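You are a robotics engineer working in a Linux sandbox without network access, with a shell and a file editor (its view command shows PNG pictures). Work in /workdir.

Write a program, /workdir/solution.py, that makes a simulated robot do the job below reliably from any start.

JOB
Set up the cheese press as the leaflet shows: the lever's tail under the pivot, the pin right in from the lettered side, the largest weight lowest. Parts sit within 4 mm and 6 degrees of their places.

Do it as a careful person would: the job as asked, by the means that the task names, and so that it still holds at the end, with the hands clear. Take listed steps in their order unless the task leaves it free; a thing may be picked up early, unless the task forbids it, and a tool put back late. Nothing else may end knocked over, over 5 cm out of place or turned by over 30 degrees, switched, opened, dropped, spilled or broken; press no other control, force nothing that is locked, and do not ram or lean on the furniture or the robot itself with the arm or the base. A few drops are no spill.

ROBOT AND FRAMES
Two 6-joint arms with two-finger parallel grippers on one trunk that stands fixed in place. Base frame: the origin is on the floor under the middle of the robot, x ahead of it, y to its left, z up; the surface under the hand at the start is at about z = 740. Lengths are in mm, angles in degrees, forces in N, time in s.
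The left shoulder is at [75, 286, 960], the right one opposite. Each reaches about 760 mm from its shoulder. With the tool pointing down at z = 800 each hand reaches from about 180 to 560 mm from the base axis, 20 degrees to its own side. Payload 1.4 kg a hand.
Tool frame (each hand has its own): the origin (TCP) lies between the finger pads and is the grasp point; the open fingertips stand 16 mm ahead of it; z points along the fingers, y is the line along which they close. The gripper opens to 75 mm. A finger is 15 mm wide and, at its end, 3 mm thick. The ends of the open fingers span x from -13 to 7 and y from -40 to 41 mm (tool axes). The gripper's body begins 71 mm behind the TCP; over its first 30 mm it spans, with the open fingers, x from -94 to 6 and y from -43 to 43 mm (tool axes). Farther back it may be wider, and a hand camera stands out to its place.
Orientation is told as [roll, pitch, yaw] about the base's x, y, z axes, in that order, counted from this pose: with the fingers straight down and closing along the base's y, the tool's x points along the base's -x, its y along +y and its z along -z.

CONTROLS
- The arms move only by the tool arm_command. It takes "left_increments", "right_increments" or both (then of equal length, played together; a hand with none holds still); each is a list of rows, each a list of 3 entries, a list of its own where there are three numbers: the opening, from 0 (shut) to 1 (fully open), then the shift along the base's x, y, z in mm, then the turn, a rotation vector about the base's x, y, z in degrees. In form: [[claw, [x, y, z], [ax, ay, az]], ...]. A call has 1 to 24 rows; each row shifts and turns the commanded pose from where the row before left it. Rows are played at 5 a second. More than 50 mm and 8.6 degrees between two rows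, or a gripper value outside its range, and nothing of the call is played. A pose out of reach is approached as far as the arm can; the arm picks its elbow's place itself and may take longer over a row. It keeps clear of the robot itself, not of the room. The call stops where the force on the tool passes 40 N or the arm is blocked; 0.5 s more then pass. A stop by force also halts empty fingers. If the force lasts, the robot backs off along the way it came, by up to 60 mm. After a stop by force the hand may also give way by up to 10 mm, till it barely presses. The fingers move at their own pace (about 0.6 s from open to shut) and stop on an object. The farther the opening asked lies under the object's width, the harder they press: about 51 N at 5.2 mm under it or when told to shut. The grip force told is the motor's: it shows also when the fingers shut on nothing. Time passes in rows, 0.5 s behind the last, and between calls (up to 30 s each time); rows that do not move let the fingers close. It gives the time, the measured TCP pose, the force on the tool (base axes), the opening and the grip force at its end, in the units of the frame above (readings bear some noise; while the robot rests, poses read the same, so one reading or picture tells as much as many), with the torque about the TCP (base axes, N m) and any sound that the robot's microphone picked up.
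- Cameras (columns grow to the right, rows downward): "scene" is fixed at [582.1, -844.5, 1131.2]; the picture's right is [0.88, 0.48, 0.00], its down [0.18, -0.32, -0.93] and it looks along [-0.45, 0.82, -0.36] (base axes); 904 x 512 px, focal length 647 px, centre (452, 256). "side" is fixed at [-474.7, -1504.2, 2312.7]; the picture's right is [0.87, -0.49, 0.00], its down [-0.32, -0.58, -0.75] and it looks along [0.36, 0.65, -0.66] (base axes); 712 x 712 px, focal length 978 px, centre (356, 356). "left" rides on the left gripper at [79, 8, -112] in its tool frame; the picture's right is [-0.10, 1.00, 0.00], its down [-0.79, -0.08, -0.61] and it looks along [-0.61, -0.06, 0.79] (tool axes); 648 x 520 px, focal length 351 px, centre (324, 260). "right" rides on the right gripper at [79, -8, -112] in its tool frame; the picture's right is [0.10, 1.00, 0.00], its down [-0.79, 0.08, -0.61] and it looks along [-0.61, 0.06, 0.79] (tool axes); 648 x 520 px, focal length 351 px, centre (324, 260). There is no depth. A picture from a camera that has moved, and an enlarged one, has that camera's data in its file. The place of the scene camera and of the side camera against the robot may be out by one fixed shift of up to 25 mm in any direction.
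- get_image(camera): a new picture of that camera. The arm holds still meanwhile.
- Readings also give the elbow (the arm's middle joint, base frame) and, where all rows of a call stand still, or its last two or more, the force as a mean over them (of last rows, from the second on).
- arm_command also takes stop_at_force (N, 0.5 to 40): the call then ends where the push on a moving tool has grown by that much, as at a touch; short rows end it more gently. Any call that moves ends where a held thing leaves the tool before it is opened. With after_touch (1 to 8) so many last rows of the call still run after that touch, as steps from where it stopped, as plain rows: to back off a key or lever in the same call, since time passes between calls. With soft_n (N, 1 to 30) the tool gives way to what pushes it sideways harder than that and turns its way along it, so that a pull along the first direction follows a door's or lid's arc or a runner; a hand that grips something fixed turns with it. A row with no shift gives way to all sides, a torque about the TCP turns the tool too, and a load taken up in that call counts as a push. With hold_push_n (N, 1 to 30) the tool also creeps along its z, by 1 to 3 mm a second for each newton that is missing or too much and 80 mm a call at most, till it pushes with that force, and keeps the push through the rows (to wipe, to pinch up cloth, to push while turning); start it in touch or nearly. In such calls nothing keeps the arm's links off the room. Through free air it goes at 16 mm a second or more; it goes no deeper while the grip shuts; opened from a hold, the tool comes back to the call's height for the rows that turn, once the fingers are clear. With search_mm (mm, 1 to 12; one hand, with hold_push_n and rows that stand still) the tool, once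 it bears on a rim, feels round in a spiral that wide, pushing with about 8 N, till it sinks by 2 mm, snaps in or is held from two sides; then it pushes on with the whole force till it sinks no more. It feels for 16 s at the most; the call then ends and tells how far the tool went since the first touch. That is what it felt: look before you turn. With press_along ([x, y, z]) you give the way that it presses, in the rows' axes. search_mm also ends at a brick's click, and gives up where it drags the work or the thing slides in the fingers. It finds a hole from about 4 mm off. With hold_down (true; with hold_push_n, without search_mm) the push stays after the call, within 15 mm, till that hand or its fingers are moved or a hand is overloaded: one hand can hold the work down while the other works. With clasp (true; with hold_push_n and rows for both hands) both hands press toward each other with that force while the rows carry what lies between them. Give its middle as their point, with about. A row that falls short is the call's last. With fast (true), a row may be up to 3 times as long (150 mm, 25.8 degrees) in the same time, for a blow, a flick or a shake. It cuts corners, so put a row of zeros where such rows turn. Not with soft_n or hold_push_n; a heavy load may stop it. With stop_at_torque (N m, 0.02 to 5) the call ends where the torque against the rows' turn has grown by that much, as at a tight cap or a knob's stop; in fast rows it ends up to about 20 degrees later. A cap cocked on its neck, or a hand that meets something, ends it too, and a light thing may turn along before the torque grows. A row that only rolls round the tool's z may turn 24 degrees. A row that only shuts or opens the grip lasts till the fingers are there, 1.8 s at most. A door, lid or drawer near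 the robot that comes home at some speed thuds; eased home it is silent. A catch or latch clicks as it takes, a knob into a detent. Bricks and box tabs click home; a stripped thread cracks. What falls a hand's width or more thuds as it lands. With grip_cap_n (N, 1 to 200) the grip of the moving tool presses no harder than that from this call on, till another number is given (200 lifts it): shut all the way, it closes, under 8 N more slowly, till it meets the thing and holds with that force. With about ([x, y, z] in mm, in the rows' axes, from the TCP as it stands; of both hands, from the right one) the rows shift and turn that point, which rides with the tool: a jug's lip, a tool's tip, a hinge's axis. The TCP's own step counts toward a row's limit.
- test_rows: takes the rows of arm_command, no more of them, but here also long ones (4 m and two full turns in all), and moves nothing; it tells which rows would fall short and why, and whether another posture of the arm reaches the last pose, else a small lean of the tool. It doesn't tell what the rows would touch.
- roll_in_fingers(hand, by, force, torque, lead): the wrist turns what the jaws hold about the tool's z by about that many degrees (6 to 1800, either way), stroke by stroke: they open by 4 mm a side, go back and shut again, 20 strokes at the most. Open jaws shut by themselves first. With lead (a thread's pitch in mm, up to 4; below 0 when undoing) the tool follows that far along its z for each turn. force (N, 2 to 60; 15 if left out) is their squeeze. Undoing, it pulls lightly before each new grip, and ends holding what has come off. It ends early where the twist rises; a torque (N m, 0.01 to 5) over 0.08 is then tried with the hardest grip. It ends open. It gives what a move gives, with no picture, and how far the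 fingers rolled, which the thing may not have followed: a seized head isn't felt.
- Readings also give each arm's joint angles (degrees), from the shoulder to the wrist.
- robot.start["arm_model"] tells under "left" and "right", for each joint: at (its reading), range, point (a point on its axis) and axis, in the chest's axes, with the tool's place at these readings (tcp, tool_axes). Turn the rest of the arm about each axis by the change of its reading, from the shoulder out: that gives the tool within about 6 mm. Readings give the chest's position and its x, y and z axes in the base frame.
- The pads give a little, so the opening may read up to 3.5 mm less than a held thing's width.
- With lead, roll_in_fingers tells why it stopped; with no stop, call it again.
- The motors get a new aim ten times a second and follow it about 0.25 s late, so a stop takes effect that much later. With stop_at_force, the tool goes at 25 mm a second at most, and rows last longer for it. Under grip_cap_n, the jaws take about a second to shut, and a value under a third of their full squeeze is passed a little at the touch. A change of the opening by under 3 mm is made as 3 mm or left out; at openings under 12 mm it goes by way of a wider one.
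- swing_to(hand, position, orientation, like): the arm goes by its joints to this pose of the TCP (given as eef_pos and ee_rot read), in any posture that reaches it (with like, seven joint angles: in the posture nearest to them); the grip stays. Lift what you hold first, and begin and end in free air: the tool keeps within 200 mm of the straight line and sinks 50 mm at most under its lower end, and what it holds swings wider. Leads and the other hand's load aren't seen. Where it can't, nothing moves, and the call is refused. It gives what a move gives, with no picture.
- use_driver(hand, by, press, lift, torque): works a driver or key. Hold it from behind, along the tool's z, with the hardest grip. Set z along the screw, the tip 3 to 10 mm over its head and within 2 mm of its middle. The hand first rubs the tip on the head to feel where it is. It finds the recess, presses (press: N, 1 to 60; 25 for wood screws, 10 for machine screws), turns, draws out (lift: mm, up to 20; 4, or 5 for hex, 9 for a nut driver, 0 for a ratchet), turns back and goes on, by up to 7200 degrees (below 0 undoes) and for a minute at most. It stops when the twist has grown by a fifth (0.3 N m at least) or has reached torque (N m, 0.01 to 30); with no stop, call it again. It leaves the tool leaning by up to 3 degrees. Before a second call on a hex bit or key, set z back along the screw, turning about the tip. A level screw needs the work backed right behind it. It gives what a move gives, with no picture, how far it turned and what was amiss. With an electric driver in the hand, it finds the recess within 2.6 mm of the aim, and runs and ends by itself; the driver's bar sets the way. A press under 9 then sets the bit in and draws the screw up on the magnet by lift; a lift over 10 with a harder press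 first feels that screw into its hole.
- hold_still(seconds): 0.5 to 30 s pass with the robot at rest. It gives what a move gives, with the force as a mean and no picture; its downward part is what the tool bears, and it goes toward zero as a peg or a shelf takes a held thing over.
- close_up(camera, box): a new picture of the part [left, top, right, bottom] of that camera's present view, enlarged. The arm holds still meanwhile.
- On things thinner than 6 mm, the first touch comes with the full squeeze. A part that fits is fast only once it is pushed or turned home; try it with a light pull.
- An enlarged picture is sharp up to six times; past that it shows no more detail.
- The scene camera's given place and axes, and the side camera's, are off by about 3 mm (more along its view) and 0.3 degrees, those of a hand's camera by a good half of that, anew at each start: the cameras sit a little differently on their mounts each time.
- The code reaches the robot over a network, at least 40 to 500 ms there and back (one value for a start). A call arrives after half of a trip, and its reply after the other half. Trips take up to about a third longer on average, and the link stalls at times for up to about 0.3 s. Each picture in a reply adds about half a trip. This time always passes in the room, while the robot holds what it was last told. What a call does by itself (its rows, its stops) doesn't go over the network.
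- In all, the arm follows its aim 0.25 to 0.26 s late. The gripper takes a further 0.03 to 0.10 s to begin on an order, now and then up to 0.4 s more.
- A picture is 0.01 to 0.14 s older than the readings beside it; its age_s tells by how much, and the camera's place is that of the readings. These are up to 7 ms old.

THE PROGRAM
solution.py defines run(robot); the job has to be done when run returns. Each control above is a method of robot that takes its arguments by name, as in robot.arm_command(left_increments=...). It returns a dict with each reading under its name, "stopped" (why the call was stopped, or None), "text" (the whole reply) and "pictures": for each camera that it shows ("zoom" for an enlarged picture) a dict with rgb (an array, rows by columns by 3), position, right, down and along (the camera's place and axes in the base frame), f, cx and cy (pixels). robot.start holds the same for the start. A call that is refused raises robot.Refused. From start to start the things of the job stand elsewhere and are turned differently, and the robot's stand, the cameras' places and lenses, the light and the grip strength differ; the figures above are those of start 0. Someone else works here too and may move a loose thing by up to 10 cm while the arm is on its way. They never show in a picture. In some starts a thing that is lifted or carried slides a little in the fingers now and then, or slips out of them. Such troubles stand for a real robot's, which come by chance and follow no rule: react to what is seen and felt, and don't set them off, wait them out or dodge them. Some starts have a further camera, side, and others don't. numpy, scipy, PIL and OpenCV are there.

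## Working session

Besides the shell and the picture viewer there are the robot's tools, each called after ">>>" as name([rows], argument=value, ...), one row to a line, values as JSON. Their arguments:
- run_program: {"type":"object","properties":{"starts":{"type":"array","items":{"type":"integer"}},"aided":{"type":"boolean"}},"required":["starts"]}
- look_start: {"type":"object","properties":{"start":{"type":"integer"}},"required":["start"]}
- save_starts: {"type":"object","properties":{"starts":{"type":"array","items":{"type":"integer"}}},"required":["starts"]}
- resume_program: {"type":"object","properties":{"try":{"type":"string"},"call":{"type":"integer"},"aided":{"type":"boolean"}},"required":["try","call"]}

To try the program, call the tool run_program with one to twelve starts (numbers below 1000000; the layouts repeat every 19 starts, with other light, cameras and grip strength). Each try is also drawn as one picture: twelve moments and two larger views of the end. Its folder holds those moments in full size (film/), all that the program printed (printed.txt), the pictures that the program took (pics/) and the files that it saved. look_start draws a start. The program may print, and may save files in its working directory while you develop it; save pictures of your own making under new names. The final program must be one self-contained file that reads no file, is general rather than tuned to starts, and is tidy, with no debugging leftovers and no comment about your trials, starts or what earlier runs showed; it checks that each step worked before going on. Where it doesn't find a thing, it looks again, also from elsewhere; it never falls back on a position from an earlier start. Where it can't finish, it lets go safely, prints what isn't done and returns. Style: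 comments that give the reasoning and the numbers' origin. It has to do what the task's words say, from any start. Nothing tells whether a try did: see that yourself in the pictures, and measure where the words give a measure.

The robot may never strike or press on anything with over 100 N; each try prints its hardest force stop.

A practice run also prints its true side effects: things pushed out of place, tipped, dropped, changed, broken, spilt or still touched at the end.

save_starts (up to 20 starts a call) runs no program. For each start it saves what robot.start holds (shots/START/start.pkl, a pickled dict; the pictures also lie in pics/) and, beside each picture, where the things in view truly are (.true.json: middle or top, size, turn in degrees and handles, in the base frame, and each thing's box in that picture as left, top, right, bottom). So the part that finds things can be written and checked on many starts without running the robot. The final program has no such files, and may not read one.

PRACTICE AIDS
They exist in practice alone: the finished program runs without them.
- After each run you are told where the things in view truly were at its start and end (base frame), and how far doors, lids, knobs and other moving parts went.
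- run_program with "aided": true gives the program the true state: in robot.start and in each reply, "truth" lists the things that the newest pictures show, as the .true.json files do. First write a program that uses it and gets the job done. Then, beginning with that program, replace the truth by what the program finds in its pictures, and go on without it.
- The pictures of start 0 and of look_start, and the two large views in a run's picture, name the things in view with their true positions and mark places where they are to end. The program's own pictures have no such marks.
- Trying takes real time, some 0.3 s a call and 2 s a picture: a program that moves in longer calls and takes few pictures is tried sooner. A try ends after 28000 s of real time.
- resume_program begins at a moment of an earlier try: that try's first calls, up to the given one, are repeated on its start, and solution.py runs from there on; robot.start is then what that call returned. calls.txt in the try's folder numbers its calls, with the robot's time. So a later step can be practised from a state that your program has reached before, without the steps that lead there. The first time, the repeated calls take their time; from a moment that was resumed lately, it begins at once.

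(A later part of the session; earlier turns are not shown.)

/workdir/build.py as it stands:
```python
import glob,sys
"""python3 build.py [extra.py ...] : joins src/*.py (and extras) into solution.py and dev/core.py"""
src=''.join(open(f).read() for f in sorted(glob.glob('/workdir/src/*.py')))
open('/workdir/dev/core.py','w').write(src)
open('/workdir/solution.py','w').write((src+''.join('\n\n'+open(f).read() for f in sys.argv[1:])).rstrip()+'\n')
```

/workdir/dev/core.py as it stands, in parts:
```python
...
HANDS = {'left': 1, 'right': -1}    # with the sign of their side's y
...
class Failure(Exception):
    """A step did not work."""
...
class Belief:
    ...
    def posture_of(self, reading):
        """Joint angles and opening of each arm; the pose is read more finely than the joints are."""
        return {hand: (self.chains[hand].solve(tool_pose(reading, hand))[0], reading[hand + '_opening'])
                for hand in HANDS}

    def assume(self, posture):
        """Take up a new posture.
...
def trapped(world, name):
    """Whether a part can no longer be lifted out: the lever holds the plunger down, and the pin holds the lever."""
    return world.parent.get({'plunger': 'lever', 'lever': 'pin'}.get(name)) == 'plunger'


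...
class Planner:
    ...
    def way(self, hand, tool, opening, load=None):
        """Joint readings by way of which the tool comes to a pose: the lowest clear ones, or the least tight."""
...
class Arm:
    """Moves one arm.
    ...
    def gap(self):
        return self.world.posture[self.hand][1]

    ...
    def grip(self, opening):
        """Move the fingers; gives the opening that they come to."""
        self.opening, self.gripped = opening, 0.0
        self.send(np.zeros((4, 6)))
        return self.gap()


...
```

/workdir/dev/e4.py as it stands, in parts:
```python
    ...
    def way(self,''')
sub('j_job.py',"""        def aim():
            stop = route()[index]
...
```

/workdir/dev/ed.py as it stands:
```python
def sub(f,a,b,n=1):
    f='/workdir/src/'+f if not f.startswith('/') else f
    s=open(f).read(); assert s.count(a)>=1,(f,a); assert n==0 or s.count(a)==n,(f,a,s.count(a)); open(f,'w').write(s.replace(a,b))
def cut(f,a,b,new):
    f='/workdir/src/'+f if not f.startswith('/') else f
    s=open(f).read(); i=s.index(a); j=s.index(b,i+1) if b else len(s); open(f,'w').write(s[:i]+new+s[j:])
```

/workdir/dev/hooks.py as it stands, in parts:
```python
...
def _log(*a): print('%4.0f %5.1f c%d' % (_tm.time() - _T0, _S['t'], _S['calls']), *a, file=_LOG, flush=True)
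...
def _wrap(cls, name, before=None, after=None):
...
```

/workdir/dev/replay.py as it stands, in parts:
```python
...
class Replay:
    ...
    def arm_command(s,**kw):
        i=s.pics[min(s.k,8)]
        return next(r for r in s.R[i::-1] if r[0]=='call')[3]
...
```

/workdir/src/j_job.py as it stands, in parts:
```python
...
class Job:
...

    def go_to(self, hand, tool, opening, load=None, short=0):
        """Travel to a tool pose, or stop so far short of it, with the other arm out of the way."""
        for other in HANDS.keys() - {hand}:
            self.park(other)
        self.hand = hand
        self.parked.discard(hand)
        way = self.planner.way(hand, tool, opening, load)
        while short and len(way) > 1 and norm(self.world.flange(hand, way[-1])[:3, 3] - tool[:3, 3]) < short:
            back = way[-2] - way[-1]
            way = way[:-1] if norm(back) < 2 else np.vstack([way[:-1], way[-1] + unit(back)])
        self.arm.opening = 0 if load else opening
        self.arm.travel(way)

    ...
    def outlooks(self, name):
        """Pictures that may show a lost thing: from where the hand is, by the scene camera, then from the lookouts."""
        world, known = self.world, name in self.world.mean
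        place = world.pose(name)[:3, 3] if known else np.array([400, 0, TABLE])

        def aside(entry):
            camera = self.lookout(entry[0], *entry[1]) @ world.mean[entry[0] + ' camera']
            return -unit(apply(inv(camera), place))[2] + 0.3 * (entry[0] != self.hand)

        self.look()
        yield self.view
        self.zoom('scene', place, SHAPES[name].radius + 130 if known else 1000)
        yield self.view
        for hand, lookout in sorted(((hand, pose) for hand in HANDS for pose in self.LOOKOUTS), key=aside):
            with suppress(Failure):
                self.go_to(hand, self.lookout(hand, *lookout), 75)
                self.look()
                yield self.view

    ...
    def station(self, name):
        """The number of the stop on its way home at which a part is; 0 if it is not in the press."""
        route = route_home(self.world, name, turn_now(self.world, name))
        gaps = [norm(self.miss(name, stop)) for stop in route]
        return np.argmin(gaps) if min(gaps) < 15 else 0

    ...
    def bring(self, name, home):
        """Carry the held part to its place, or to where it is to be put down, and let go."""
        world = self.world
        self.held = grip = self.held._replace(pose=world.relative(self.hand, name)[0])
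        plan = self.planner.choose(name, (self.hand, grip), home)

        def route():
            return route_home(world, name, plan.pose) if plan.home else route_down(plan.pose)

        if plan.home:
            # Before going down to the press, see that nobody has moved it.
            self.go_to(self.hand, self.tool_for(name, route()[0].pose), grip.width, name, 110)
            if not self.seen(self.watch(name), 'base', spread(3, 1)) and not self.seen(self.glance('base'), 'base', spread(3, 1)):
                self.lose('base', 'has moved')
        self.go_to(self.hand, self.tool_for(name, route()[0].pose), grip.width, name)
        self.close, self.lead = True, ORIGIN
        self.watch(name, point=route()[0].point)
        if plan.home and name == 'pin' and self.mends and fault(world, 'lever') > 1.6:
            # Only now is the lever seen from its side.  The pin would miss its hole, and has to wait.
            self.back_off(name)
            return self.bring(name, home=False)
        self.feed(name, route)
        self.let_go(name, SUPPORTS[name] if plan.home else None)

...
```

```bash
cd /workdir/dev; cat > /tmp/e6.py <<'EOF'
from ed import *
sub('j_job.py','''    def go_to(self, hand, tool, opening, load=None, short=0):
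        """Travel to a tool pose, or stop so far short of it, with the other arm out of the way."""
''','''    def go_to(self, hand, tool, opening, short=0):
        """Travel to a tool pose, or stop so far short of it, with the other arm out of the way."""
        load = self.held and self.part
''')
sub('j_job.py',"grip.width, name, 110)","grip.width, 110)")
sub('j_job.py',"route()[0].pose), grip.width, name)","route()[0].pose), grip.width)")
sub('j_job.py','''        for hand, lookout in sorted(((hand, pose) for hand in HANDS for pose in self.LOOKOUTS), key=aside):
''','''        hands = [self.hand] if self.held else HANDS
        for hand, lookout in sorted(((hand, pose) for hand in hands for pose in self.LOOKOUTS), key=aside):
''')
EOF
PYTHONPATH=. python3 /tmp/e6.py; grep -n "go_to(" ../src/j_job.py; cat > drops.py <<'EOF'

# ---- dev only: let parts fall during their first lift, to practise the recovery
_RND = np.random.default_rng(); _DROPS = ['plunger', 'lever'] + list(_RND.choice(['pan', 'plate', 'mold', 'mold', 'follower', 'pin', 'pin', 'small weight', 'large weight'], 2))
def _arm_drop(s, name):
    if s.held and s.close and name in _DROPS and not s.station(name) and not trapped(s.world, name): _DROPS.remove(name); _S['drop'] = name
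_wrap(Job, 'back_off', _arm_drop, None)
_send = Arm.send
def _send_drop(s, steps, **o):
    name = _S.pop('drop', None)
    if not name: return _send(s, steps, **o)
    steps = np.array(steps); h = _RND.uniform(35, 85); k = int(np.searchsorted(np.cumsum(steps[:, 2]), h)) + 1
    rows = [[0, st[:3].tolist(), st[3:].tolist()] for st in steps[:k]]
    if h > 48: rows = rows[:-2] + [[0, [0, 0, (h - 48) / 2], [0, 0, 0]]] * 2
    side = _RND.normal(size=3) * [6, 6, 0]
    rows = rows[:17] + [[min(1, (s.gripped + 7) / 75), side.tolist(), [0, 0, 0]]] * 2 + [[min(1, (s.gripped + 7) / 75), [0, 0, 0], [0, 0, 0]]] * 2 + [[0, [0, 0, 0], [0, 0, 0]]] * 3
    rep = s.robot.arm_command(**{s.hand + '_increments': rows[:24]}); s.world.assume(s.world.posture_of(rep))
    _log('DROPPED', name, 'at %.0f' % h, 'gap', s.gap(), rep['stopped'])
    raise Failure('dev drop')
Arm.send = _send_drop
_LIMIT, _SECONDS = 300, 6500
EOF
cd ..; python3 build.py dev/hooks.py dev/drops.py; cp -r src src_bak13; cd dev; OMP_NUM_THREADS=1 timeout 500 python3 t76.py 025_start103 026_start211
```

```text
48:    def go_to(self, hand, tool, opening, short=0):
74:                self.go_to(hand, self.lookout(hand, *lookout), 75)
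165:                self.go_to(hand, self.lookout(hand, *lookout), 75)
346:        self.go_to(plan.hand, backed(world.pose(name) @ grip.pose, HOVER), opening)
374:            self.go_to(self.hand, self.tool_for(name, route()[0].pose), grip.width, 110)
377:        self.go_to(self.hand, self.tool_for(name, route()[0].pose), grip.width)
444:            self.go_to(*vantage, 38)
103 109s mo5 fo7 pa7 pl9 le7 ba10 rB6 lB6 le7 la7 me9 sm7 pi5 pl3 ho11  
211 81s mo7 fo6 pa12 pl5 le5 ba10 rB5 lB6 le7 la8 me7 sm4 pi7 pl3 ho10  
```

>>> run_program(starts=[304,305,308,309,311,316,317,318,320,322], aided=true)

```text
start 304: the program ran to its end; ended at 1237 s after 641 calls; force stops 0; side effects: none; picture: runs/028_start304/film.png
truly, at the start (base frame, mm): cheese press base middle [330.0, -42.0, 832.0], turned -87.0 degrees; whey pan middle [222.0, 231.0, 759.0], turned -88.0 degrees; draining plate middle [376.0, 237.0, 760.0], turned -88.0 degrees; cheese mold middle [213.0, -296.0, 784.0], turned -32.0 degrees; curd follower middle [335.0, -305.0, 768.0], turned -90.0 degrees; forked plunger middle [420.0, -305.0, 788.0], turned -90.0 degrees; press lever middle [292.0, 349.0, 787.0], turned 2.0 degrees; plunger pin middle [207.0, -417.0, 759.0], turned -90.0 degrees; large iron weight middle [285.0, -417.0, 757.0], turned -90.0 degrees; medium iron weight middle [355.0, -417.0, 757.0], turned -90.0 degrees; small iron weight middle [459.0, -382.0, 756.0], turned 131.0 degrees; cheese press parts board middle [305.0, -355.0, 752.0], turned -90.0 degrees; cheese press parts board middle [295.0, 264.0, 749.0], turned -88.0 degrees; cheese press leaflet middle [581.0, -13.0, 873.0], turned -90.0 degrees; blue t-shirt middle [485.0, -616.0, 768.0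], its own corners (two of the hem, then the upper outer ends) [[422.0, -598.0, 742.0], [451.0, -685.0, 742.0], [481.0, -712.0, 741.0], [441.0, -534.0, 741.0]], the middle of its top edge [585.0, -637.0, 742.0], 20% lying open
truly, at the end (base frame, mm): cheese press base middle [330.0, -42.0, 832.0], turned -87.0 degrees; whey pan middle [327.0, 8.0, 771.0], turned -135.0 degrees; draining plate middle [328.0, 8.0, 776.0], turned -102.0 degrees; cheese mold middle [329.0, 9.0, 805.0], turned -102.0 degrees; curd follower middle [328.0, 9.0, 833.0], turned 138.0 degrees; forked plunger middle [328.0, 9.0, 865.0], turned -87.0 degrees; press lever middle [330.0, -41.0, 913.0], turned -87.0 degrees; plunger pin middle [322.0, 7.0, 889.0], turned -88.0 degrees; large iron weight middle [336.0, -162.0, 907.0], turned -148.0 degrees; medium iron weight middle [335.0, -163.0, 921.0], turned -175.0 degrees; small iron weight middle [336.0, -162.0, 935.0], turned -125.0 degrees; cheese press parts board middle [305.0, -355.0, 752.0], turned -90.0 degrees; cheese press parts board middle [296.0, 264.0, 749.0], turned -88.0 degrees; blue t-shirt middle [485.0, -616.0, 768.0], its own corners (two of the hem, then the upper outer ends) [[422.0, -598.0, 742.0], [451.0, -685.0, 742.0], [481.0, -712.0, 741.0], [441.0, -534.0, 741.0]], the middle of its top edge [585.0, -637.0, 742.0], 20% lying open
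The cheese press is set up.

start 305: the program ran to its end; ended at 1205 s after 767 calls; force stops 0; side effects: none; picture: runs/028_start305/film.png
truly, at the start (base frame, mm): cheese press base middle [448.0, 54.0, 832.0], turned -99.0 degrees; whey pan middle [374.0, 327.0, 759.0], turned -90.0 degrees; draining plate middle [519.0, 340.0, 760.0], turned -84.0 degrees; cheese mold middle [338.0, -193.0, 784.0], turned 87.0 degrees; curd follower middle [485.0, -205.0, 768.0], turned -90.0 degrees; forked plunger middle [570.0, -205.0, 788.0], turned -90.0 degrees; press lever middle [449.0, 441.0, 787.0], turned 0.0 degrees; plunger pin middle [357.0, -317.0, 759.0], turned -90.0 degrees; large iron weight middle [435.0, -317.0, 757.0], turned -90.0 degrees; medium iron weight middle [505.0, -317.0, 757.0], turned -90.0 degrees; small iron weight middle [574.0, -307.0, 757.0], turned -99.0 degrees; cheese press parts board middle [455.0, -255.0, 752.0], turned -90.0 degrees; cheese press parts board middle [449.0, 356.0, 749.0], turned -90.0 degrees
truly, at the end (base frame, mm): cheese press base middle [448.0, 54.0, 832.0], turned -99.0 degrees; whey pan middle [456.0, 102.0, 771.0], turned 29.0 degrees; draining plate middle [456.0, 104.0, 776.0], turned -105.0 degrees; cheese mold middle [457.0, 104.0, 805.0], turned 169.0 degrees; curd follower middle [457.0, 105.0, 833.0], turned -8.0 degrees; forked plunger middle [457.0, 104.0, 865.0], turned -98.0 degrees; press lever middle [448.0, 54.0, 913.0], turned -98.0 degrees; plunger pin middle [451.0, 104.0, 889.0], turned -99.0 degrees; large iron weight middle [431.0, -66.0, 907.0], turned -54.0 degrees; medium iron weight middle [430.0, -66.0, 921.0], turned -82.0 degrees; small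 iron weight middle [430.0, -66.0, 935.0], turned -46.0 degrees; cheese press parts board middle [449.0, 356.0, 749.0], turned -90.0 degrees; cheese press parts board middle [455.0, -255.0, 752.0], turned -90.0 degrees; blue t-shirt middle [635.0, -516.0, 768.0], its own corners (two of the hem, then the upper outer ends) [[572.0, -498.0, 742.0], [601.0, -585.0, 742.0], [631.0, -612.0, 741.0], [591.0, -434.0, 741.0]], the middle of its top edge [735.0, -537.0, 742.0], 20% lying open
The cheese press is set up.

start 308: the program ran to its end; ended at 1676 s after 506 calls; force stops 0; side effects: none; picture: runs/028_start308/film.png
truly, at the start (base frame, mm): cheese press base middle [438.0, -51.0, 832.0], turned 176.0 degrees; whey pan middle [340.0, 240.0, 759.0], turned -56.0 degrees; draining plate middle [519.0, 223.0, 760.0], turned -99.0 degrees; cheese mold middle [386.0, -268.0, 784.0], turned 88.0 degrees; curd follower middle [488.0, -247.0, 768.0], turned -90.0 degrees; forked plunger middle [573.0, -248.0, 788.0], turned -90.0 degrees; press lever middle [456.0, 349.0, 787.0], turned -9.0 degrees; plunger pin middle [359.0, -359.0, 759.0], turned -90.0 degrees; large iron weight middle [437.0, -359.0, 757.0], turned -90.0 degrees; medium iron weight middle [507.0, -359.0, 757.0], turned -90.0 degrees; small iron weight middle [567.0, -360.0, 757.0], turned -90.0 degrees; cheese press parts board middle [444.0, 265.0, 749.0], turned -99.0 degrees; cheese press parts board middle [457.0, -297.0, 752.0], turned -90.0 degrees
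truly, at the end (base frame, mm): cheese press base middle [438.0, -51.0, 832.0], turned 176.0 degrees; whey pan middle [488.0, -54.0, 771.0], turned -76.0 degrees; draining plate middle [489.0, -54.0, 776.0], turned -135.0 degrees; cheese mold middle [489.0, -55.0, 805.0], turned 155.0 degrees; curd follower middle [488.0, -55.0, 834.0], turned -88.0 degrees; forked plunger middle [553.0, -250.0, 789.0], turned -94.0 degrees; press lever middle [456.0, 349.0, 787.0], turned -9.0 degrees; plunger pin middle [359.0, -359.0, 759.0], turned -90.0 degrees; large iron weight middle [437.0, -359.0, 757.0], turned -90.0 degrees; medium iron weight middle [507.0, -359.0, 757.0], turned -90.0 degrees; small iron weight middle [567.0, -360.0, 757.0], turned -90.0 degrees; cheese press parts board middle [458.0, -297.0, 752.0], turned -90.0 degrees; cheese press parts board middle [444.0, 265.0, 749.0], turned -99.0 degrees
Not done: plunger, lever, pin, large weight, medium weight, small weight

start 309: the program ran to its end; ended at 1346 s after 647 calls; force stops 0; side effects: none; picture: runs/028_start309/film.png
truly, at the start (base frame, mm): cheese press base middle [446.0, 40.0, 832.0], turned -1.0 degrees; whey pan middle [371.0, 383.0, 759.0], turned -93.0 degrees; draining plate middle [504.0, 275.0, 757.0], turned 174.0 degrees; cheese mold middle [325.0, -166.0, 784.0], turned -12.0 degrees; curd follower middle [485.0, -155.0, 768.0], turned -90.0 degrees; forked plunger middle [570.0, -155.0, 788.0], turned -90.0 degrees; press lever middle [451.0, 494.0, 787.0], turned -3.0 degrees; plunger pin middle [357.0, -267.0, 759.0], turned -90.0 degrees; large iron weight middle [435.0, -267.0, 757.0], turned -90.0 degrees; medium iron weight middle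 [505.0, -267.0, 757.0], turned -90.0 degrees; small iron weight middle [584.0, -277.0, 757.0], turned -49.0 degrees; cheese press parts board middle [448.0, 409.0, 749.0], turned -93.0 degrees; cheese press parts board middle [455.0, -205.0, 752.0], turned -90.0 degrees; blue t-shirt middle [635.0, -466.0, 768.0], its own corners (two of the hem, then the upper outer ends) [[572.0, -448.0, 742.0], [601.0, -535.0, 742.0], [631.0, -562.0, 741.0], [591.0, -383.0, 741.0]], the middle of its top edge [735.0, -487.0, 742.0], 20% lying open
truly, at the end (base frame, mm): cheese press base middle [446.0, 40.0, 832.0], turned -1.0 degrees; whey pan middle [395.0, 40.0, 771.0], turned 40.0 degrees; draining plate middle [395.0, 40.0, 776.0], turned 125.0 degrees; cheese mold middle [395.0, 40.0, 805.0], turned 36.0 degrees; curd follower middle [394.0, 40.0, 833.0], turned 134.0 degrees; forked plunger middle [395.0, 39.0, 865.0], turned 0.0 degrees; press lever middle [445.0, 39.0, 913.0], turned -1.0 degrees; plunger pin middle [396.0, 33.0, 889.0], turned -1.0 degrees; large iron weight middle [566.0, 38.0, 907.0], turned -121.0 degrees; medium iron weight middle [566.0, 37.0, 921.0], turned -145.0 degrees; small iron weight middle [567.0, 38.0, 935.0], turned -95.0 degrees; cheese press parts board middle [448.0, 410.0, 749.0], turned -93.0 degrees; cheese press parts board middle [455.0, -205.0, 752.0], turned -90.0 degrees; blue t-shirt middle [635.0, -466.0, 768.0], its own corners (two of the hem, then the upper outer ends) [[572.0, -448.0, 742.0], [601.0, -535.0, 742.0], [631.0, -562.0, 741.0], [591.0, -383.0, 741.0]], the middle of its top edge [735.0, -487.0, 742.0], 20% lying open
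The cheese press is set up.

start 311: the program ran to its end; ended at 944 s after 573 calls; force stops 0; side effects: none; picture: runs/028_start311/film.png
truly, at the start (base frame, mm): cheese press base middle [357.0, -66.0, 832.0], turned -91.0 degrees; whey pan middle [258.0, 232.0, 759.0], turned -94.0 degrees; draining plate middle [413.0, 221.0, 760.0], turned -94.0 degrees; cheese mold middle [270.0, -310.0, 784.0], turned -90.0 degrees; curd follower middle [408.0, -308.0, 768.0], turned 4.0 degrees; forked plunger middle [487.0, -340.0, 788.0], turned -137.0 degrees; press lever middle [341.0, 341.0, 787.0], turned -4.0 degrees; plunger pin middle [257.0, -417.0, 759.0], turned -90.0 degrees; large iron weight middle [335.0, -417.0, 757.0], turned -90.0 degrees; medium iron weight middle [405.0, -417.0, 757.0], turned -90.0 degrees; small iron weight middle [489.0, -425.0, 757.0], turned 147.0 degrees; cheese press parts board middle [335.0, 256.0, 749.0], turned -94.0 degrees; cheese press parts board middle [355.0, -355.0, 752.0], turned -90.0 degrees; cheese press leaflet middle [625.0, -82.0, 873.0], turned -90.0 degrees
truly, at the end (base frame, mm): cheese press base middle [357.0, -66.0, 832.0], turned -91.0 degrees; whey pan middle [356.0, -16.0, 771.0], turned 98.0 degrees; draining plate middle [357.0, -17.0, 776.0], turned -51.0 degrees; cheese mold middle [357.0, -16.0, 805.0], turned -76.0 degrees; curd follower middle [357.0, -16.0, 833.0], turned -87.0 degrees; forked plunger middle [357.0, -17.0, 865.0], turned -91.0 degrees; press lever middle [357.0, -67.0, 913.0], turned -91.0 degrees; plunger pin middle [351.0, -17.0, 889.0], turned -93.0 degrees; large iron weight middle [354.0, -188.0, 907.0], turned -149.0 degrees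; medium iron weight middle [355.0, -187.0, 921.0], turned -165.0 degrees; small iron weight middle [354.0, -188.0, 935.0], turned 163.0 degrees; cheese press parts board middle [355.0, -355.0, 752.0], turned -90.0 degrees; cheese press parts board middle [335.0, 256.0, 749.0], turned -94.0 degrees; blue t-shirt middle [535.0, -616.0, 768.0], its own corners (two of the hem, then the upper outer ends) [[472.0, -598.0, 742.0], [501.0, -685.0, 742.0], [531.0, -712.0, 741.0], [491.0, -534.0, 741.0]], the middle of its top edge [635.0, -637.0, 742.0], 20% lying open
The cheese press is set up.

start 316: the program ran to its end; ended at 1525 s after 858 calls; force stops 5, the hardest at 44 N; side effects: none; picture: runs/028_start316/film.png
truly, at the start (base frame, mm): cheese press base middle [528.0, 50.0, 832.0], turned -87.0 degrees; whey pan middle [416.0, 322.0, 759.0], turned -89.0 degrees; draining plate middle [571.0, 325.0, 760.0], turned -89.0 degrees; cheese mold middle [389.0, -215.0, 784.0], turned 19.0 degrees; curd follower middle [535.0, -205.0, 768.0], turned -90.0 degrees; forked plunger middle [628.0, -234.0, 788.0], turned -104.0 degrees; press lever middle [488.0, 438.0, 787.0], turned 1.0 degrees; plunger pin middle [407.0, -317.0, 759.0], turned -90.0 degrees; large iron weight middle [485.0, -317.0, 757.0], turned -90.0 degrees; medium iron weight middle [555.0, -317.0, 757.0], turned -90.0 degrees; small iron weight middle [615.0, -317.0, 757.0], turned -90.0 degrees; cheese press parts board middle [491.0, 353.0, 749.0], turned -89.0 degrees; cheese press parts board middle [505.0, -255.0, 752.0], turned -90.0 degrees
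truly, at the end (base frame, mm): cheese press base middle [528.0, 50.0, 832.0], turned -87.0 degrees; whey pan middle [524.0, 99.0, 771.0], turned -60.0 degrees; draining plate middle [525.0, 100.0, 776.0], turned -175.0 degrees; cheese mold middle [526.0, 100.0, 805.0], turned 102.0 degrees; curd follower middle [526.0, 101.0, 833.0], turned -71.0 degrees; forked plunger middle [525.0, 101.0, 865.0], turned -86.0 degrees; press lever middle [528.0, 50.0, 913.0], turned -87.0 degrees; plunger pin middle [520.0, 100.0, 889.0], turned -88.0 degrees; large iron weight middle [535.0, -71.0, 907.0], turned 5.0 degrees; medium iron weight middle [535.0, -71.0, 921.0], turned -100.0 degrees; small iron weight middle [535.0, -70.0, 935.0], turned -71.0 degrees; cheese press parts board middle [490.0, 353.0, 749.0], turned -89.0 degrees; cheese press parts board middle [505.0, -255.0, 752.0], turned -90.0 degrees
The cheese press is set up.

start 317: the program ran to its end; ended at 750 s after 293 calls; force stops 0; side effects: none; picture: runs/028_start317/film.png
truly, at the start (base frame, mm): cheese press base middle [483.0, 60.0, 832.0], turned -92.0 degrees; whey pan middle [364.0, 305.0, 759.0], turned 88.0 degrees; draining plate middle [516.0, 323.0, 760.0], turned 176.0 degrees; cheese mold middle [369.0, -217.0, 784.0], turned -88.0 degrees; curd follower middle [488.0, -196.0, 768.0], turned 7.0 degrees; forked plunger middle [569.0, -203.0, 788.0], turned -88.0 degrees; press lever middle [446.0, 442.0, 787.0], turned 1.0 degrees; plunger pin middle [361.0, -324.0, 759.0], turned -88.0 degrees; large iron weight middle [439.0, -321.0, 757.0], turned -88.0 degrees; medium iron weight middle [509.0, -318.0, 757.0], turned -88.0 degrees; small iron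 weight middle [602.0, -259.0, 757.0], turned 46.0 degrees; cheese press parts board middle [448.0, 357.0, 749.0], turned -89.0 degrees; cheese press parts board middle [456.0, -258.0, 752.0], turned -88.0 degrees; blue t-shirt middle [635.0, -516.0, 768.0], its own corners (two of the hem, then the upper outer ends) [[572.0, -498.0, 742.0], [601.0, -585.0, 742.0], [631.0, -612.0, 741.0], [591.0, -434.0, 741.0]], the middle of its top edge [735.0, -537.0, 742.0], 20% lying open
truly, at the end (base frame, mm): cheese press base middle [483.0, 60.0, 832.0], turned -92.0 degrees; whey pan middle [485.0, 109.0, 771.0], turned 55.0 degrees; draining plate middle [486.0, 110.0, 776.0], turned 159.0 degrees; cheese mold middle [486.0, 111.0, 805.0], turned -19.0 degrees; curd follower middle [486.0, 110.0, 834.0], turned 34.0 degrees; forked plunger middle [583.0, -203.0, 792.0], turned -87.0 degrees; press lever middle [446.0, 442.0, 787.0], turned 1.0 degrees; plunger pin middle [361.0, -324.0, 759.0], turned -88.0 degrees; large iron weight middle [439.0, -321.0, 757.0], turned -88.0 degrees; medium iron weight middle [509.0, -318.0, 757.0], turned -88.0 degrees; small iron weight middle [602.0, -259.0, 757.0], turned 46.0 degrees; cheese press parts board middle [448.0, 357.0, 749.0], turned -89.0 degrees; cheese press parts board middle [456.0, -258.0, 752.0], turned -88.0 degrees
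Not done: plunger, lever, pin, large weight, medium weight, small weight

start 318: the program ran to its end; ended at 1250 s after 617 calls; force stops 0; side effects: none; picture: runs/028_start318/film.png
truly, at the start (base frame, mm): cheese press base middle [402.0, -55.0, 832.0], turned -92.0 degrees; whey pan middle [318.0, 230.0, 759.0], turned -135.0 degrees; draining plate middle [481.0, 238.0, 760.0], turned -90.0 degrees; cheese mold middle [315.0, -315.0, 784.0], turned -86.0 degrees; curd follower middle [429.0, -302.0, 768.0], turned -86.0 degrees; forked plunger middle [514.0, -297.0, 788.0], turned -86.0 degrees; press lever middle [400.0, 353.0, 787.0], turned 0.0 degrees; plunger pin middle [309.0, -423.0, 759.0], turned -86.0 degrees; large iron weight middle [387.0, -417.0, 757.0], turned -86.0 degrees; medium iron weight middle [457.0, -413.0, 757.0], turned -86.0 degrees; small iron weight middle [541.0, -385.0, 757.0], turned -124.0 degrees; cheese press parts board middle [403.0, -354.0, 752.0], turned -86.0 degrees; cheese press parts board middle [401.0, 268.0, 749.0], turned -90.0 degrees; blue t-shirt middle [585.0, -616.0, 768.0], its own corners (two of the hem, then the upper outer ends) [[522.0, -598.0, 742.0], [551.0, -685.0, 742.0], [581.0, -712.0, 741.0], [541.0, -534.0, 741.0]], the middle of its top edge [685.0, -637.0, 742.0], 20% lying open
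truly, at the end (base frame, mm): cheese press base middle [402.0, -55.0, 832.0], turned -92.0 degrees; whey pan middle [404.0, -5.0, 771.0], turned -94.0 degrees; draining plate middle [404.0, -5.0, 776.0], turned 13.0 degrees; cheese mold middle [405.0, -4.0, 805.0], turned -50.0 degrees; curd follower middle [404.0, -4.0, 833.0], turned 135.0 degrees; forked plunger middle [404.0, -4.0, 865.0], turned 88.0 degrees; press lever middle [401.0, -55.0, 913.0], turned -92.0 degrees; plunger pin middle [397.0, -5.0, 889.0], turned -92.0 degrees; large iron weight middle [398.0, -176.0, 907.0], turned -13.0 degrees; medium iron weight middle [397.0, -176.0, 921.0], turned 153.0 degrees; small iron weight middle [398.0, -177.0, 935.0], turned 114.0 degrees; cheese press parts board middle [403.0, -354.0, 752.0], turned -86.0 degrees; cheese press parts board middle [401.0, 268.0, 749.0], turned -90.0 degrees; blue t-shirt middle [585.0, -616.0, 768.0], its own corners (two of the hem, then the upper outer ends) [[522.0, -598.0, 742.0], [551.0, -685.0, 742.0], [581.0, -712.0, 741.0], [541.0, -534.0, 741.0]], the middle of its top edge [685.0, -637.0, 742.0], 20% lying open
The cheese press is set up.

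start 320: the program ran to its end; ended at 1053 s after 605 calls; force stops 0; side effects: none; picture: runs/028_start320/film.png
truly, at the start (base frame, mm): cheese press base middle [428.0, -58.0, 832.0], turned -93.0 degrees; whey pan middle [370.0, 221.0, 759.0], turned -84.0 degrees; draining plate middle [524.0, 236.0, 760.0], turned -84.0 degrees; cheese mold middle [341.0, -303.0, 784.0], turned -142.0 degrees; curd follower middle [485.0, -305.0, 768.0], turned -90.0 degrees; forked plunger middle [601.0, -335.0, 788.0], turned -43.0 degrees; press lever middle [432.0, 343.0, 787.0], turned 6.0 degrees; plunger pin middle [357.0, -417.0, 759.0], turned -90.0 degrees; large iron weight middle [435.0, -417.0, 757.0], turned -90.0 degrees; medium iron weight middle [505.0, -417.0, 757.0], turned -90.0 degrees; small iron weight middle [598.0, -407.0, 757.0], turned 173.0 degrees; cheese press parts board middle [442.0, 258.0, 749.0], turned -84.0 degrees; cheese press parts board middle [455.0, -355.0, 752.0], turned -90.0 degrees
truly, at the end (base frame, mm): cheese press base middle [428.0, -58.0, 832.0], turned -93.0 degrees; whey pan middle [431.0, -7.0, 771.0], turned -43.0 degrees; draining plate middle [432.0, -7.0, 776.0], turned -145.0 degrees; cheese mold middle [432.0, -6.0, 805.0], turned -62.0 degrees; curd follower middle [431.0, -6.0, 833.0], turned 13.0 degrees; forked plunger middle [431.0, -7.0, 865.0], turned 87.0 degrees; press lever middle [428.0, -58.0, 913.0], turned -93.0 degrees; plunger pin middle [425.0, -8.0, 889.0], turned -94.0 degrees; large iron weight middle [421.0, -178.0, 907.0], turned -90.0 degrees; medium iron weight middle [421.0, -178.0, 921.0], turned 27.0 degrees; small iron weight middle [421.0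, -178.0, 935.0], turned -96.0 degrees; cheese press parts board middle [455.0, -355.0, 752.0], turned -90.0 degrees; cheese press parts board middle [442.0, 258.0, 749.0], turned -84.0 degrees
The cheese press is set up.

start 322: the program ran to its end; ended at 1304 s after 763 calls; force stops 0; side effects: none; picture: runs/028_start322/film.png
truly, at the start (base frame, mm): cheese press base middle [344.0, 97.0, 832.0], turned -100.0 degrees; whey pan middle [250.0, 365.0, 759.0], turned 1.0 degrees; draining plate middle [410.0, 364.0, 760.0], turned 14.0 degrees; cheese mold middle [270.0, -160.0, 784.0], turned -90.0 degrees; curd follower middle [385.0, -155.0, 768.0], turned -90.0 degrees; forked plunger middle [479.0, -211.0, 788.0], turned 149.0 degrees; press lever middle [354.0, 490.0, 787.0], turned 0.0 degrees; plunger pin middle [257.0, -267.0, 759.0], turned -90.0 degrees; large iron weight middle [335.0, -267.0, 757.0], turned -90.0 degrees; medium iron weight middle [433.0, -282.0, 757.0], turned 105.0 degrees; small iron weight middle [496.0, -273.0, 757.0], turned -88.0 degrees; blue t-shirt middle [535.0, -466.0, 768.0], its own corners (two of the hem, then the upper outer ends) [[472.0, -448.0, 742.0], [501.0, -535.0, 742.0], [531.0, -562.0, 741.0], [491.0, -384.0, 741.0]], the middle of its top edge [635.0, -487.0, 742.0], 20% lying open; cheese press parts board middle [355.0, -205.0, 752.0], turned -90.0 degrees; cheese press parts board middle [355.0, 405.0, 749.0], turned -90.0 degrees; cheese press leaflet middle [638.0, 65.0, 873.0], turned -86.0 degrees
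truly, at the end (base frame, mm): cheese press base middle [344.0, 97.0, 832.0], turned -100.0 degrees; whey pan middle [352.0, 148.0, 771.0], turned -25.0 degrees; draining plate middle [353.0, 148.0, 776.0], turned -59.0 degrees; cheese mold middle [353.0, 148.0, 805.0], turned 176.0 degrees; curd follower middle [353.0, 148.0, 833.0], turned -41.0 degrees; forked plunger middle [353.0, 147.0, 865.0], turned -99.0 degrees; press lever middle [344.0, 97.0, 913.0], turned -100.0 degrees; plunger pin middle [347.0, 148.0, 889.0], turned -103.0 degrees; large iron weight middle [324.0, -22.0, 907.0], turned -160.0 degrees; medium iron weight middle [323.0, -22.0, 921.0], turned 113.0 degrees; small iron weight middle [323.0, -22.0, 935.0], turned 126.0 degrees; cheese press parts board middle [355.0, 405.0, 749.0], turned -90.0 degrees; cheese press parts board middle [355.0, -205.0, 752.0], turned -90.0 degrees; blue t-shirt middle [535.0, -466.0, 768.0], its own corners (two of the hem, then the upper outer ends) [[472.0, -448.0, 742.0], [501.0, -535.0, 742.0], [531.0, -562.0, 741.0], [491.0, -384.0, 741.0]], the middle of its top edge [635.0, -487.0, 742.0], 20% lying open
The cheese press is set up.
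```

```bash
cd /workdir; cd dev; grep -h "DROPPED\|find .* True.*tilt\|PRINT" ../runs/028_start{304,305,309,311,318,320,322}/log.txt | grep -v "dev drop\| c1[0-9] find" | cut -c1-150 | awk '{$1="";$2="";print}' | cut -c1-120
```

```text
  c25 find mold True (array([ 210.1, -297.9, 748.2]), 'tilt 1') [ 213. -296. 750.]
  c25 find follower True (array([ 330.3, -306.4, 743.1]), 'tilt 1') [ 335. -305. 750.]
  c25 find pan True (array([220.3, 234.7, 745.1]), 'tilt 1') [222. 231. 750.]
  c25 find plate True (array([375.2, 236. , 740.5]), 'tilt 0') [376. 237. 750.]
  c25 find lever True (array([240.8, 346.6, 743.2]), 'tilt 0') [243. 347.3 750. ]
  c25 find base True (array([326.9, 6.7, 739.8]), 'tilt 0') [327.4 7.9 739.5]
  c25 find right board True (array([ 304.5, -356.5, 739.9]), 'tilt 0') [ 305. -355. 740.]
  c25 find left board True (array([293.3, 264.1, 739.9]), 'tilt 0') [295. 264. 740.]
  c25 find leaflet True (array([482.9, -15.4, 740. ]), 'tilt 0') [484.5 -13. 740.5]
  c25 find large weight True (array([ 283.6, -416.3, 750.3]), 'tilt 0') [ 285. -417. 750.]
  c25 find medium weight True (array([ 353.3, -416.6, 750.6]), 'tilt 0') [ 355. -417. 750.]
  c25 find small weight True (array([ 453. , -381.7, 750.4]), 'tilt 33') [ 459. -382. 749.]
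  c25 find pin True (array([ 193.8, -416.1, 759.4]), 'tilt 0') [ 195. -417. 759.]
  c25 find plunger True (array([ 418.3, -305.1, 750.2]), 'tilt 0') [ 420. -305. 750.]
  c25 find holder True (array([ 418.3, -304.9, 750.4]), 'tilt 0')
  c178 DROPPED plunger at 56 gap 0.0 None
  c181 find plunger True (array([ 418.9, -298.4, 777.5]), 'tilt 101') [ 383. -287. 733.]
  c192 PRINT plunger: the right arm stopped short (stopped in row 6 (right hand): the held thing left the tool; the comm
  c198 find plunger True (array([ 414.2, -285.4, 774. ]), 'tilt 98') [ 377. -281. 731.]
  c287 DROPPED lever at 84 gap 0.0 stopped in row 12 (left hand): the held thing left the tool; the commanded pose is no
  c293 find lever True (array([250.3, 346.4, 767.2]), 'tilt 92') [246.1 310.4 728. ]
  c490 DROPPED large weight at 77 gap 0.0 None
  c492 find large weight True (array([ 291.7, -420.9, 749.5]), 'tilt 0') [ 293. -421. 750.]
  c595 DROPPED small weight at 70 gap 0.0 None
  c597 find small weight True (array([ 462.5, -380.5, 747.4]), 'tilt 21') [ 466. -379. 746.]
  c641 PRINT The cheese press is set up.
  c24 find mold True (array([ 337.6, -191.8, 748.6]), 'tilt 2') [ 338. -193. 750.]
  c24 find follower True (array([ 484.5, -202.8, 745. ]), 'tilt 1') [ 485. -205. 750.]
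  c24 find pan True (array([370.5, 328.5, 742.6]), 'tilt 1') [374. 327. 750.]
  c24 find plate True (array([515. , 341.4, 742.3]), 'tilt 1') [519. 340. 750.]
  c24 find lever True (array([396.3, 442.5, 742.2]), 'tilt 1') [400. 441. 750.]
  c24 find base True (array([454.4, 104. , 739.8]), 'tilt 0') [455.8 103.4 739.5]
  c24 find right board True (array([ 453.3, -256.4, 740.2]), 'tilt 0') [ 455. -255. 740.]
  c24 find left board True (array([446.7, 357.7, 739.9]), 'tilt 0') [449. 356. 740.]
  c24 find leaflet True (array([634.8, 65.5, 739.8]), 'tilt 0') [635.5 57.7 740.5]
  c24 find large weight True (array([ 432.8, -316. , 751.4]), 'tilt 0') [ 435. -317. 750.]
  c24 find medium weight True (array([ 502.5, -315.9, 751.3]), 'tilt 0') [ 505. -317. 750.]
  c24 find small weight True (array([ 571.3, -305.6, 751. ]), 'tilt 0') [ 574. -307. 750.]
  c24 find pin True (array([ 342.8, -316.2, 760.1]), 'tilt 0') [ 345. -317. 759.]
  c24 find plunger True (array([ 566.9, -204. , 750.9]), 'tilt 0') [ 570. -205. 750.]
  c24 find holder True (array([ 566.9, -203.2, 750.3]), 'tilt 1')
  c35 DROPPED pan at 44 gap 0.0 None
  c37 find pan True (array([368.5, 333.8, 748.9]), 'tilt 1') [370. 334. 750.]
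  c187 DROPPED follower at 60 gap 0.0 None
  c190 find follower True (array([ 486.3, -203.8, 750.4]), 'tilt 0') [ 487. -204. 750.]
  c238 DROPPED plunger at 51 gap 0.0 None
  c241 find plunger True (array([ 567.8, -204.5, 750.4]), 'tilt 1') [ 570. -206. 750.]
  c315 DROPPED lever at 68 gap 0.0 None
  c318 find lever True (array([400.4, 442.4, 750.1]), 'tilt 0') [401. 441. 750.]
  c355 PRINT lever: the lever has slid in the fingers
  c767 PRINT The cheese press is set up.
  c24 find mold True (array([ 324.9, -163.2, 747.6]), 'tilt 2') [ 325. -166. 750.]
  c24 find follower True (array([ 487.1, -148.4, 746.8]), 'tilt 1') [ 485. -155. 750.]
  c24 find pan True (array([365.8, 387. , 741.6]), 'tilt 1') [371. 383. 750.]
  c24 find plate True (array([500.1, 279.7, 739.4]), 'tilt 7') [504. 275. 747.]
  c24 find lever True (array([395.7, 497.9, 743.7]), 'tilt 1') [402.1 496.6 750. ]
  c24 find base True (array([393.9, 40.4, 739.8]), 'tilt 0') [396. 40.9 739.5]
  c24 find right board True (array([ 452. , -207.4, 740.1]), 'tilt 0') [ 455. -205. 740.]
  c24 find left board True (array([445.6, 410.2, 739.7]), 'tilt 0') [448. 409. 740.]
  c24 find leaflet True (array([624.5, 27. , 740.3]), 'tilt 0') [628.5 25.3 740.5]
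  c24 find large weight True (array([ 430.8, -265.5, 751. ]), 'tilt 0') [ 435. -267. 750.]
  c24 find medium weight True (array([ 500.8, -265.2, 750.7]), 'tilt 0') [ 505. -267. 750.]
  c24 find small weight True (array([ 580.1, -274.8, 750.5]), 'tilt 0') [ 584. -277. 750.]
  c24 find pin True (array([ 340.9, -265.3, 760.1]), 'tilt 1') [ 345. -267. 759.]
  c24 find plunger True (array([ 566.1, -153.9, 750.5]), 'tilt 0') [ 570. -155. 750.]
  c24 find holder True (array([ 566. , -153.7, 750.7]), 'tilt 0')
  c79 DROPPED plate at 66 gap 0.0 None
  c82 find plate True (array([502.2, 274. , 745.3]), 'tilt 7') [505. 272. 747.]
  c124 DROPPED mold at 70 gap 0.0 None
  c126 find mold True (array([ 326.7, -169.8, 750.5]), 'tilt 0') [ 329. -171. 750.]
  c220 DROPPED plunger at 65 gap 0.0 None
  c222 find plunger True (array([ 569.7, -156.3, 750. ]), 'tilt 0') [ 571. -156. 750.]
  c278 DROPPED lever at 47 gap 0.0 None
  c280 find lever True (array([399. , 558.6, 749.6]), 'tilt 71') [404.3 594.1 721. ]
  c539 PRINT medium weight: the right arm stopped short (stopped in row 9 (right hand): the held thing left the tool; th
  c541 find medium weight True (array([ 501.6, -267.7, 749.9]), 'tilt 0') [ 504. -267. 750.]
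  c647 PRINT The cheese press is set up.
  c25 find mold True (array([ 267.5, -312.4, 746.7]), 'tilt 2') [ 270. -310. 750.]
  c25 find follower True (array([ 406.6, -310.7, 743. ]), 'tilt 1') [ 408. -308. 750.]
  c25 find pan True (array([254.7, 232.3, 742.8]), 'tilt 1') [258. 232. 750.]
  c25 find plate True (array([410.3, 219.8, 740.4]), 'tilt 1') [413. 221. 750.]
  c25 find lever True (array([289.7, 344.5, 742.8]), 'tilt 1') [292.1 344.4 750. ]
  c25 find base True (array([357.3, -15.4, 739.8]), 'tilt 0') [357.9 -16. 739.5]
  c25 find right board True (array([ 354. , -356.1, 740.1]), 'tilt 0') [ 355. -355. 740.]
  c25 find left board True (array([333.7, 258.8, 739.8]), 'tilt 0') [335. 256. 740.]
  c25 find leaflet True (array([527. , -80.1, 740.2]), 'tilt 0') [528.5 -82. 740.5]
  c25 find large weight True (array([ 333.4, -415.6, 751.2]), 'tilt 0') [ 335. -417. 750.]
  c25 find medium weight True (array([ 403.3, -415.3, 751.1]), 'tilt 0') [ 405. -417. 750.]
  c25 find small weight True (array([ 487.2, -423. , 751.1]), 'tilt 0') [ 489. -425. 750.]
  c25 find pin True (array([ 242.7, -414.3, 759.2]), 'tilt 1') [ 245. -417. 759.]
  c25 find plunger True (array([ 485.1, -338.4, 751.1]), 'tilt 0') [ 487. -340. 750.]
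  c25 find holder True (array([ 468.4, -303. , 750. ]), 'tilt 1')
  c79 DROPPED plate at 70 gap 0.0 None
  c81 find plate True (array([412. , 218.9, 749. ]), 'tilt 1') [413. 219. 750.]
  c155 DROPPED follower at 76 gap 0.0 None
  c157 find follower True (array([ 413.7, -305.2, 756. ]), 'tilt 10') [ 411. -308. 757.]
  c201 DROPPED plunger at 36 gap 0.0 None
  c203 find plunger True (array([ 486.6, -338.4, 750.3]), 'tilt 0') [ 487. -340. 750.]
  c273 DROPPED lever at 50 gap 0.0 None
  c276 find lever True (array([291.9, 344.7, 750.2]), 'tilt 0') [292.1 344.4 750. ]
  c573 PRINT The cheese press is set up.
  c25 find mold True (array([ 314.6, -315.3, 747. ]), 'tilt 2') [ 315. -315. 750.]
  c25 find follower True (array([ 428.8, -300.1, 743.7]), 'tilt 1') [ 429. -302. 750.]
  c25 find pan True (array([314.6, 232.2, 744.3]), 'tilt 1') [318. 230. 750.]
  c25 find plate True (array([477. , 239.8, 743. ]), 'tilt 1') [481. 238. 750.]
  c25 find lever True (array([347.7, 354.5, 743.9]), 'tilt 0') [351. 353. 750.]
  c25 find base True (array([404. , -5.3, 739.8]), 'tilt 0') [403.7 -5. 739.5]
  c25 find right board True (array([ 405.5, -357.4, 740.1]), 'tilt 0') [ 403. -354. 740.]
  c25 find left board True (array([397.7, 271. , 740. ]), 'tilt 0') [401. 268. 740.]
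  c25 find leaflet True (array([586.9, -46.2, 740.2]), 'tilt 0') [587.6 -46.4 740.5]
  c25 find large weight True (array([ 387.1, -418. , 750.2]), 'tilt 0') [ 387. -417. 750.]
  c25 find medium weight True (array([ 456.4, -412.9, 750.2]), 'tilt 0') [ 457. -413. 750.]
  c25 find small weight True (array([ 540.5, -384.7, 750.3]), 'tilt 0') [ 541. -385. 750.]
  c25 find pin True (array([ 297.3, -424.2, 759.9]), 'tilt 1') [ 297. -423.8 759. ]
  c25 find plunger True (array([ 513.4, -296.7, 750.2]), 'tilt 0') [ 514. -297. 750.]
  c25 find holder True (array([ 513.4, -296.8, 750.2]), 'tilt 1')
  c34 DROPPED pan at 63 gap 0.0 None
  c36 find pan True (array([318. , 225.7, 749.3]), 'tilt 1') [319. 226. 750.]
  c196 DROPPED plunger at 54 gap 0.0 None
  c199 find plunger True (array([ 515.7, -297. , 750.3]), 'tilt 0') [ 515. -297. 750.]
  c252 DROPPED lever at 55 gap 0.0 None
  c258 find lever True (array([349. , 351.4, 750. ]), 'tilt 0') [350. 353. 750.]
  c476 DROPPED large weight at 69 gap 0.0 None
  c478 find large weight True (array([ 391.9, -419.1, 750. ]), 'tilt 0') [ 391. -418. 750.]
  c617 PRINT The cheese press is set up.
  c24 find mold True (array([ 339. , -304.5, 747.1]), 'tilt 2') [ 341. -303. 750.]
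  c24 find follower True (array([ 483.9, -304.1, 741.9]), 'tilt 1') [ 485. -305. 750.]
  c24 find pan True (array([366.4, 218.8, 743.1]), 'tilt 1') [370. 221. 750.]
  c24 find plate True (array([519.7, 230.7, 742. ]), 'tilt 1') [524. 236. 750.]
  c24 find lever True (array([381.1, 335.5, 743.5]), 'tilt 1') [383.3 337.9 750. ]
  c24 find base True (array([432.5, -7.3, 739.8]), 'tilt 0') [430.6 -8.1 739.5]
  c24 find right board True (array([ 454.4, -356.8, 740.2]), 'tilt 0') [ 455. -355. 740.]
  c24 find left board True (array([442.4, 261.4, 739.9]), 'tilt 0') [442. 258. 740.]
  c24 find leaflet True (array([622.8, 22.9, 740.4]), 'tilt 0') [623.5 18.7 740.5]
  c24 find large weight True (array([ 434.7, -417.4, 750.8]), 'tilt 0') [ 435. -417. 750.]
  c24 find medium weight True (array([ 504.4, -417.1, 750.5]), 'tilt 0') [ 505. -417. 750.]
  c24 find small weight True (array([ 597.1, -407. , 750.4]), 'tilt 0') [ 598. -407. 750.]
  c24 find pin True (array([ 345. , -417.3, 759.9]), 'tilt 0') [ 345. -417. 759.]
  c24 find plunger True (array([ 602.6, -333. , 748.1]), 'tilt 0') [ 601. -335. 750.]
  c24 find holder True (array([ 569.8, -304.1, 749.7]), 'tilt 0')
  c181 DROPPED plunger at 51 gap 0.0 None
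  c183 find plunger True (array([ 601.1, -335.7, 749.2]), 'tilt 0') [ 600. -336. 750.]
  c240 DROPPED lever at 71 gap 0.0 None
  c243 find lever True (array([383.6, 338.6, 750.2]), 'tilt 0') [387.3 337.9 750. ]
  c388 DROPPED pin at 52 gap 0.0 None
  c390 find pin True (array([ 343.5, -418. , 759.3]), 'tilt 1') [ 341. -417.8 759. ]
  c557 DROPPED small weight at 78 gap 0.0 stopped in row 13 (right hand): the held thing left the tool; the commanded po
  c559 find small weight True (array([ 599.3, -408.5, 750. ]), 'tilt 0') [ 597. -409. 750.]
  c605 PRINT The cheese press is set up.
  c24 find mold True (array([ 268. , -160.7, 745.3]), 'tilt 1') [ 270. -160. 750.]
  c24 find follower True (array([ 386.7, -153.4, 744.3]), 'tilt 1') [ 385. -155. 750.]
  c24 find pan True (array([247.2, 370.1, 744.9]), 'tilt 1') [250. 365. 750.]
  c24 find plate True (array([408.6, 366.9, 744.4]), 'tilt 1') [410. 364. 750.]
  c24 find lever True (array([300.6, 491.2, 748.7]), 'tilt 1') [305. 490. 750.]
  c24 find base True (array([351.5, 147.6, 739.8]), 'tilt 0') [352.7 146.2 739.5]
  c24 find right board True (array([ 351.8, -207.5, 739.9]), 'tilt 0') [ 355. -205. 740.]
  c24 find left board True (array([354. , 406.1, 739.8]), 'tilt 0') [355. 405. 740.]
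  c24 find leaflet True (array([539.2, 55.6, 740. ]), 'tilt 0') [541.7 58.3 740.5]
  c24 find large weight True (array([ 330.3, -266.3, 750.8]), 'tilt 0') [ 335. -267. 750.]
  c24 find medium weight True (array([ 428.3, -281.6, 750.9]), 'tilt 0') [ 433. -282. 750.]
  c24 find small weight True (array([ 491.4, -272.8, 750.8]), 'tilt 0') [ 496. -273. 750.]
  c24 find pin True (array([ 240.4, -266.1, 759.7]), 'tilt 1') [ 245. -267. 759.]
  c24 find plunger True (array([ 474.7, -210.4, 750.6]), 'tilt 0') [ 479. -211. 750.]
  c24 find holder True (array([ 466.3, -155. , 750. ]), 'tilt 0')
  c107 DROPPED mold at 49 gap 0.0 None
  c109 find mold True (array([ 270. , -157.7, 750.9]), 'tilt 0') [ 273. -158. 750.]
  c198 DROPPED plunger at 38 gap 0.0 None
  c200 find plunger True (array([ 492.1, -217.5, 749.9]), 'tilt 0') [ 494. -217. 750.]
  c268 DROPPED lever at 74 gap 0.0 None
  c271 find lever True (array([310.5, 439.1, 762. ]), 'tilt 73') [314.6 419.3 731. ]
  c719 DROPPED small weight at 63 gap 0.0 None
  c721 find small weight True (array([ 495.6, -273. , 749.5]), 'tilt 0') [ 498. -273. 750.]
  c763 PRINT The cheese press is set up.
```

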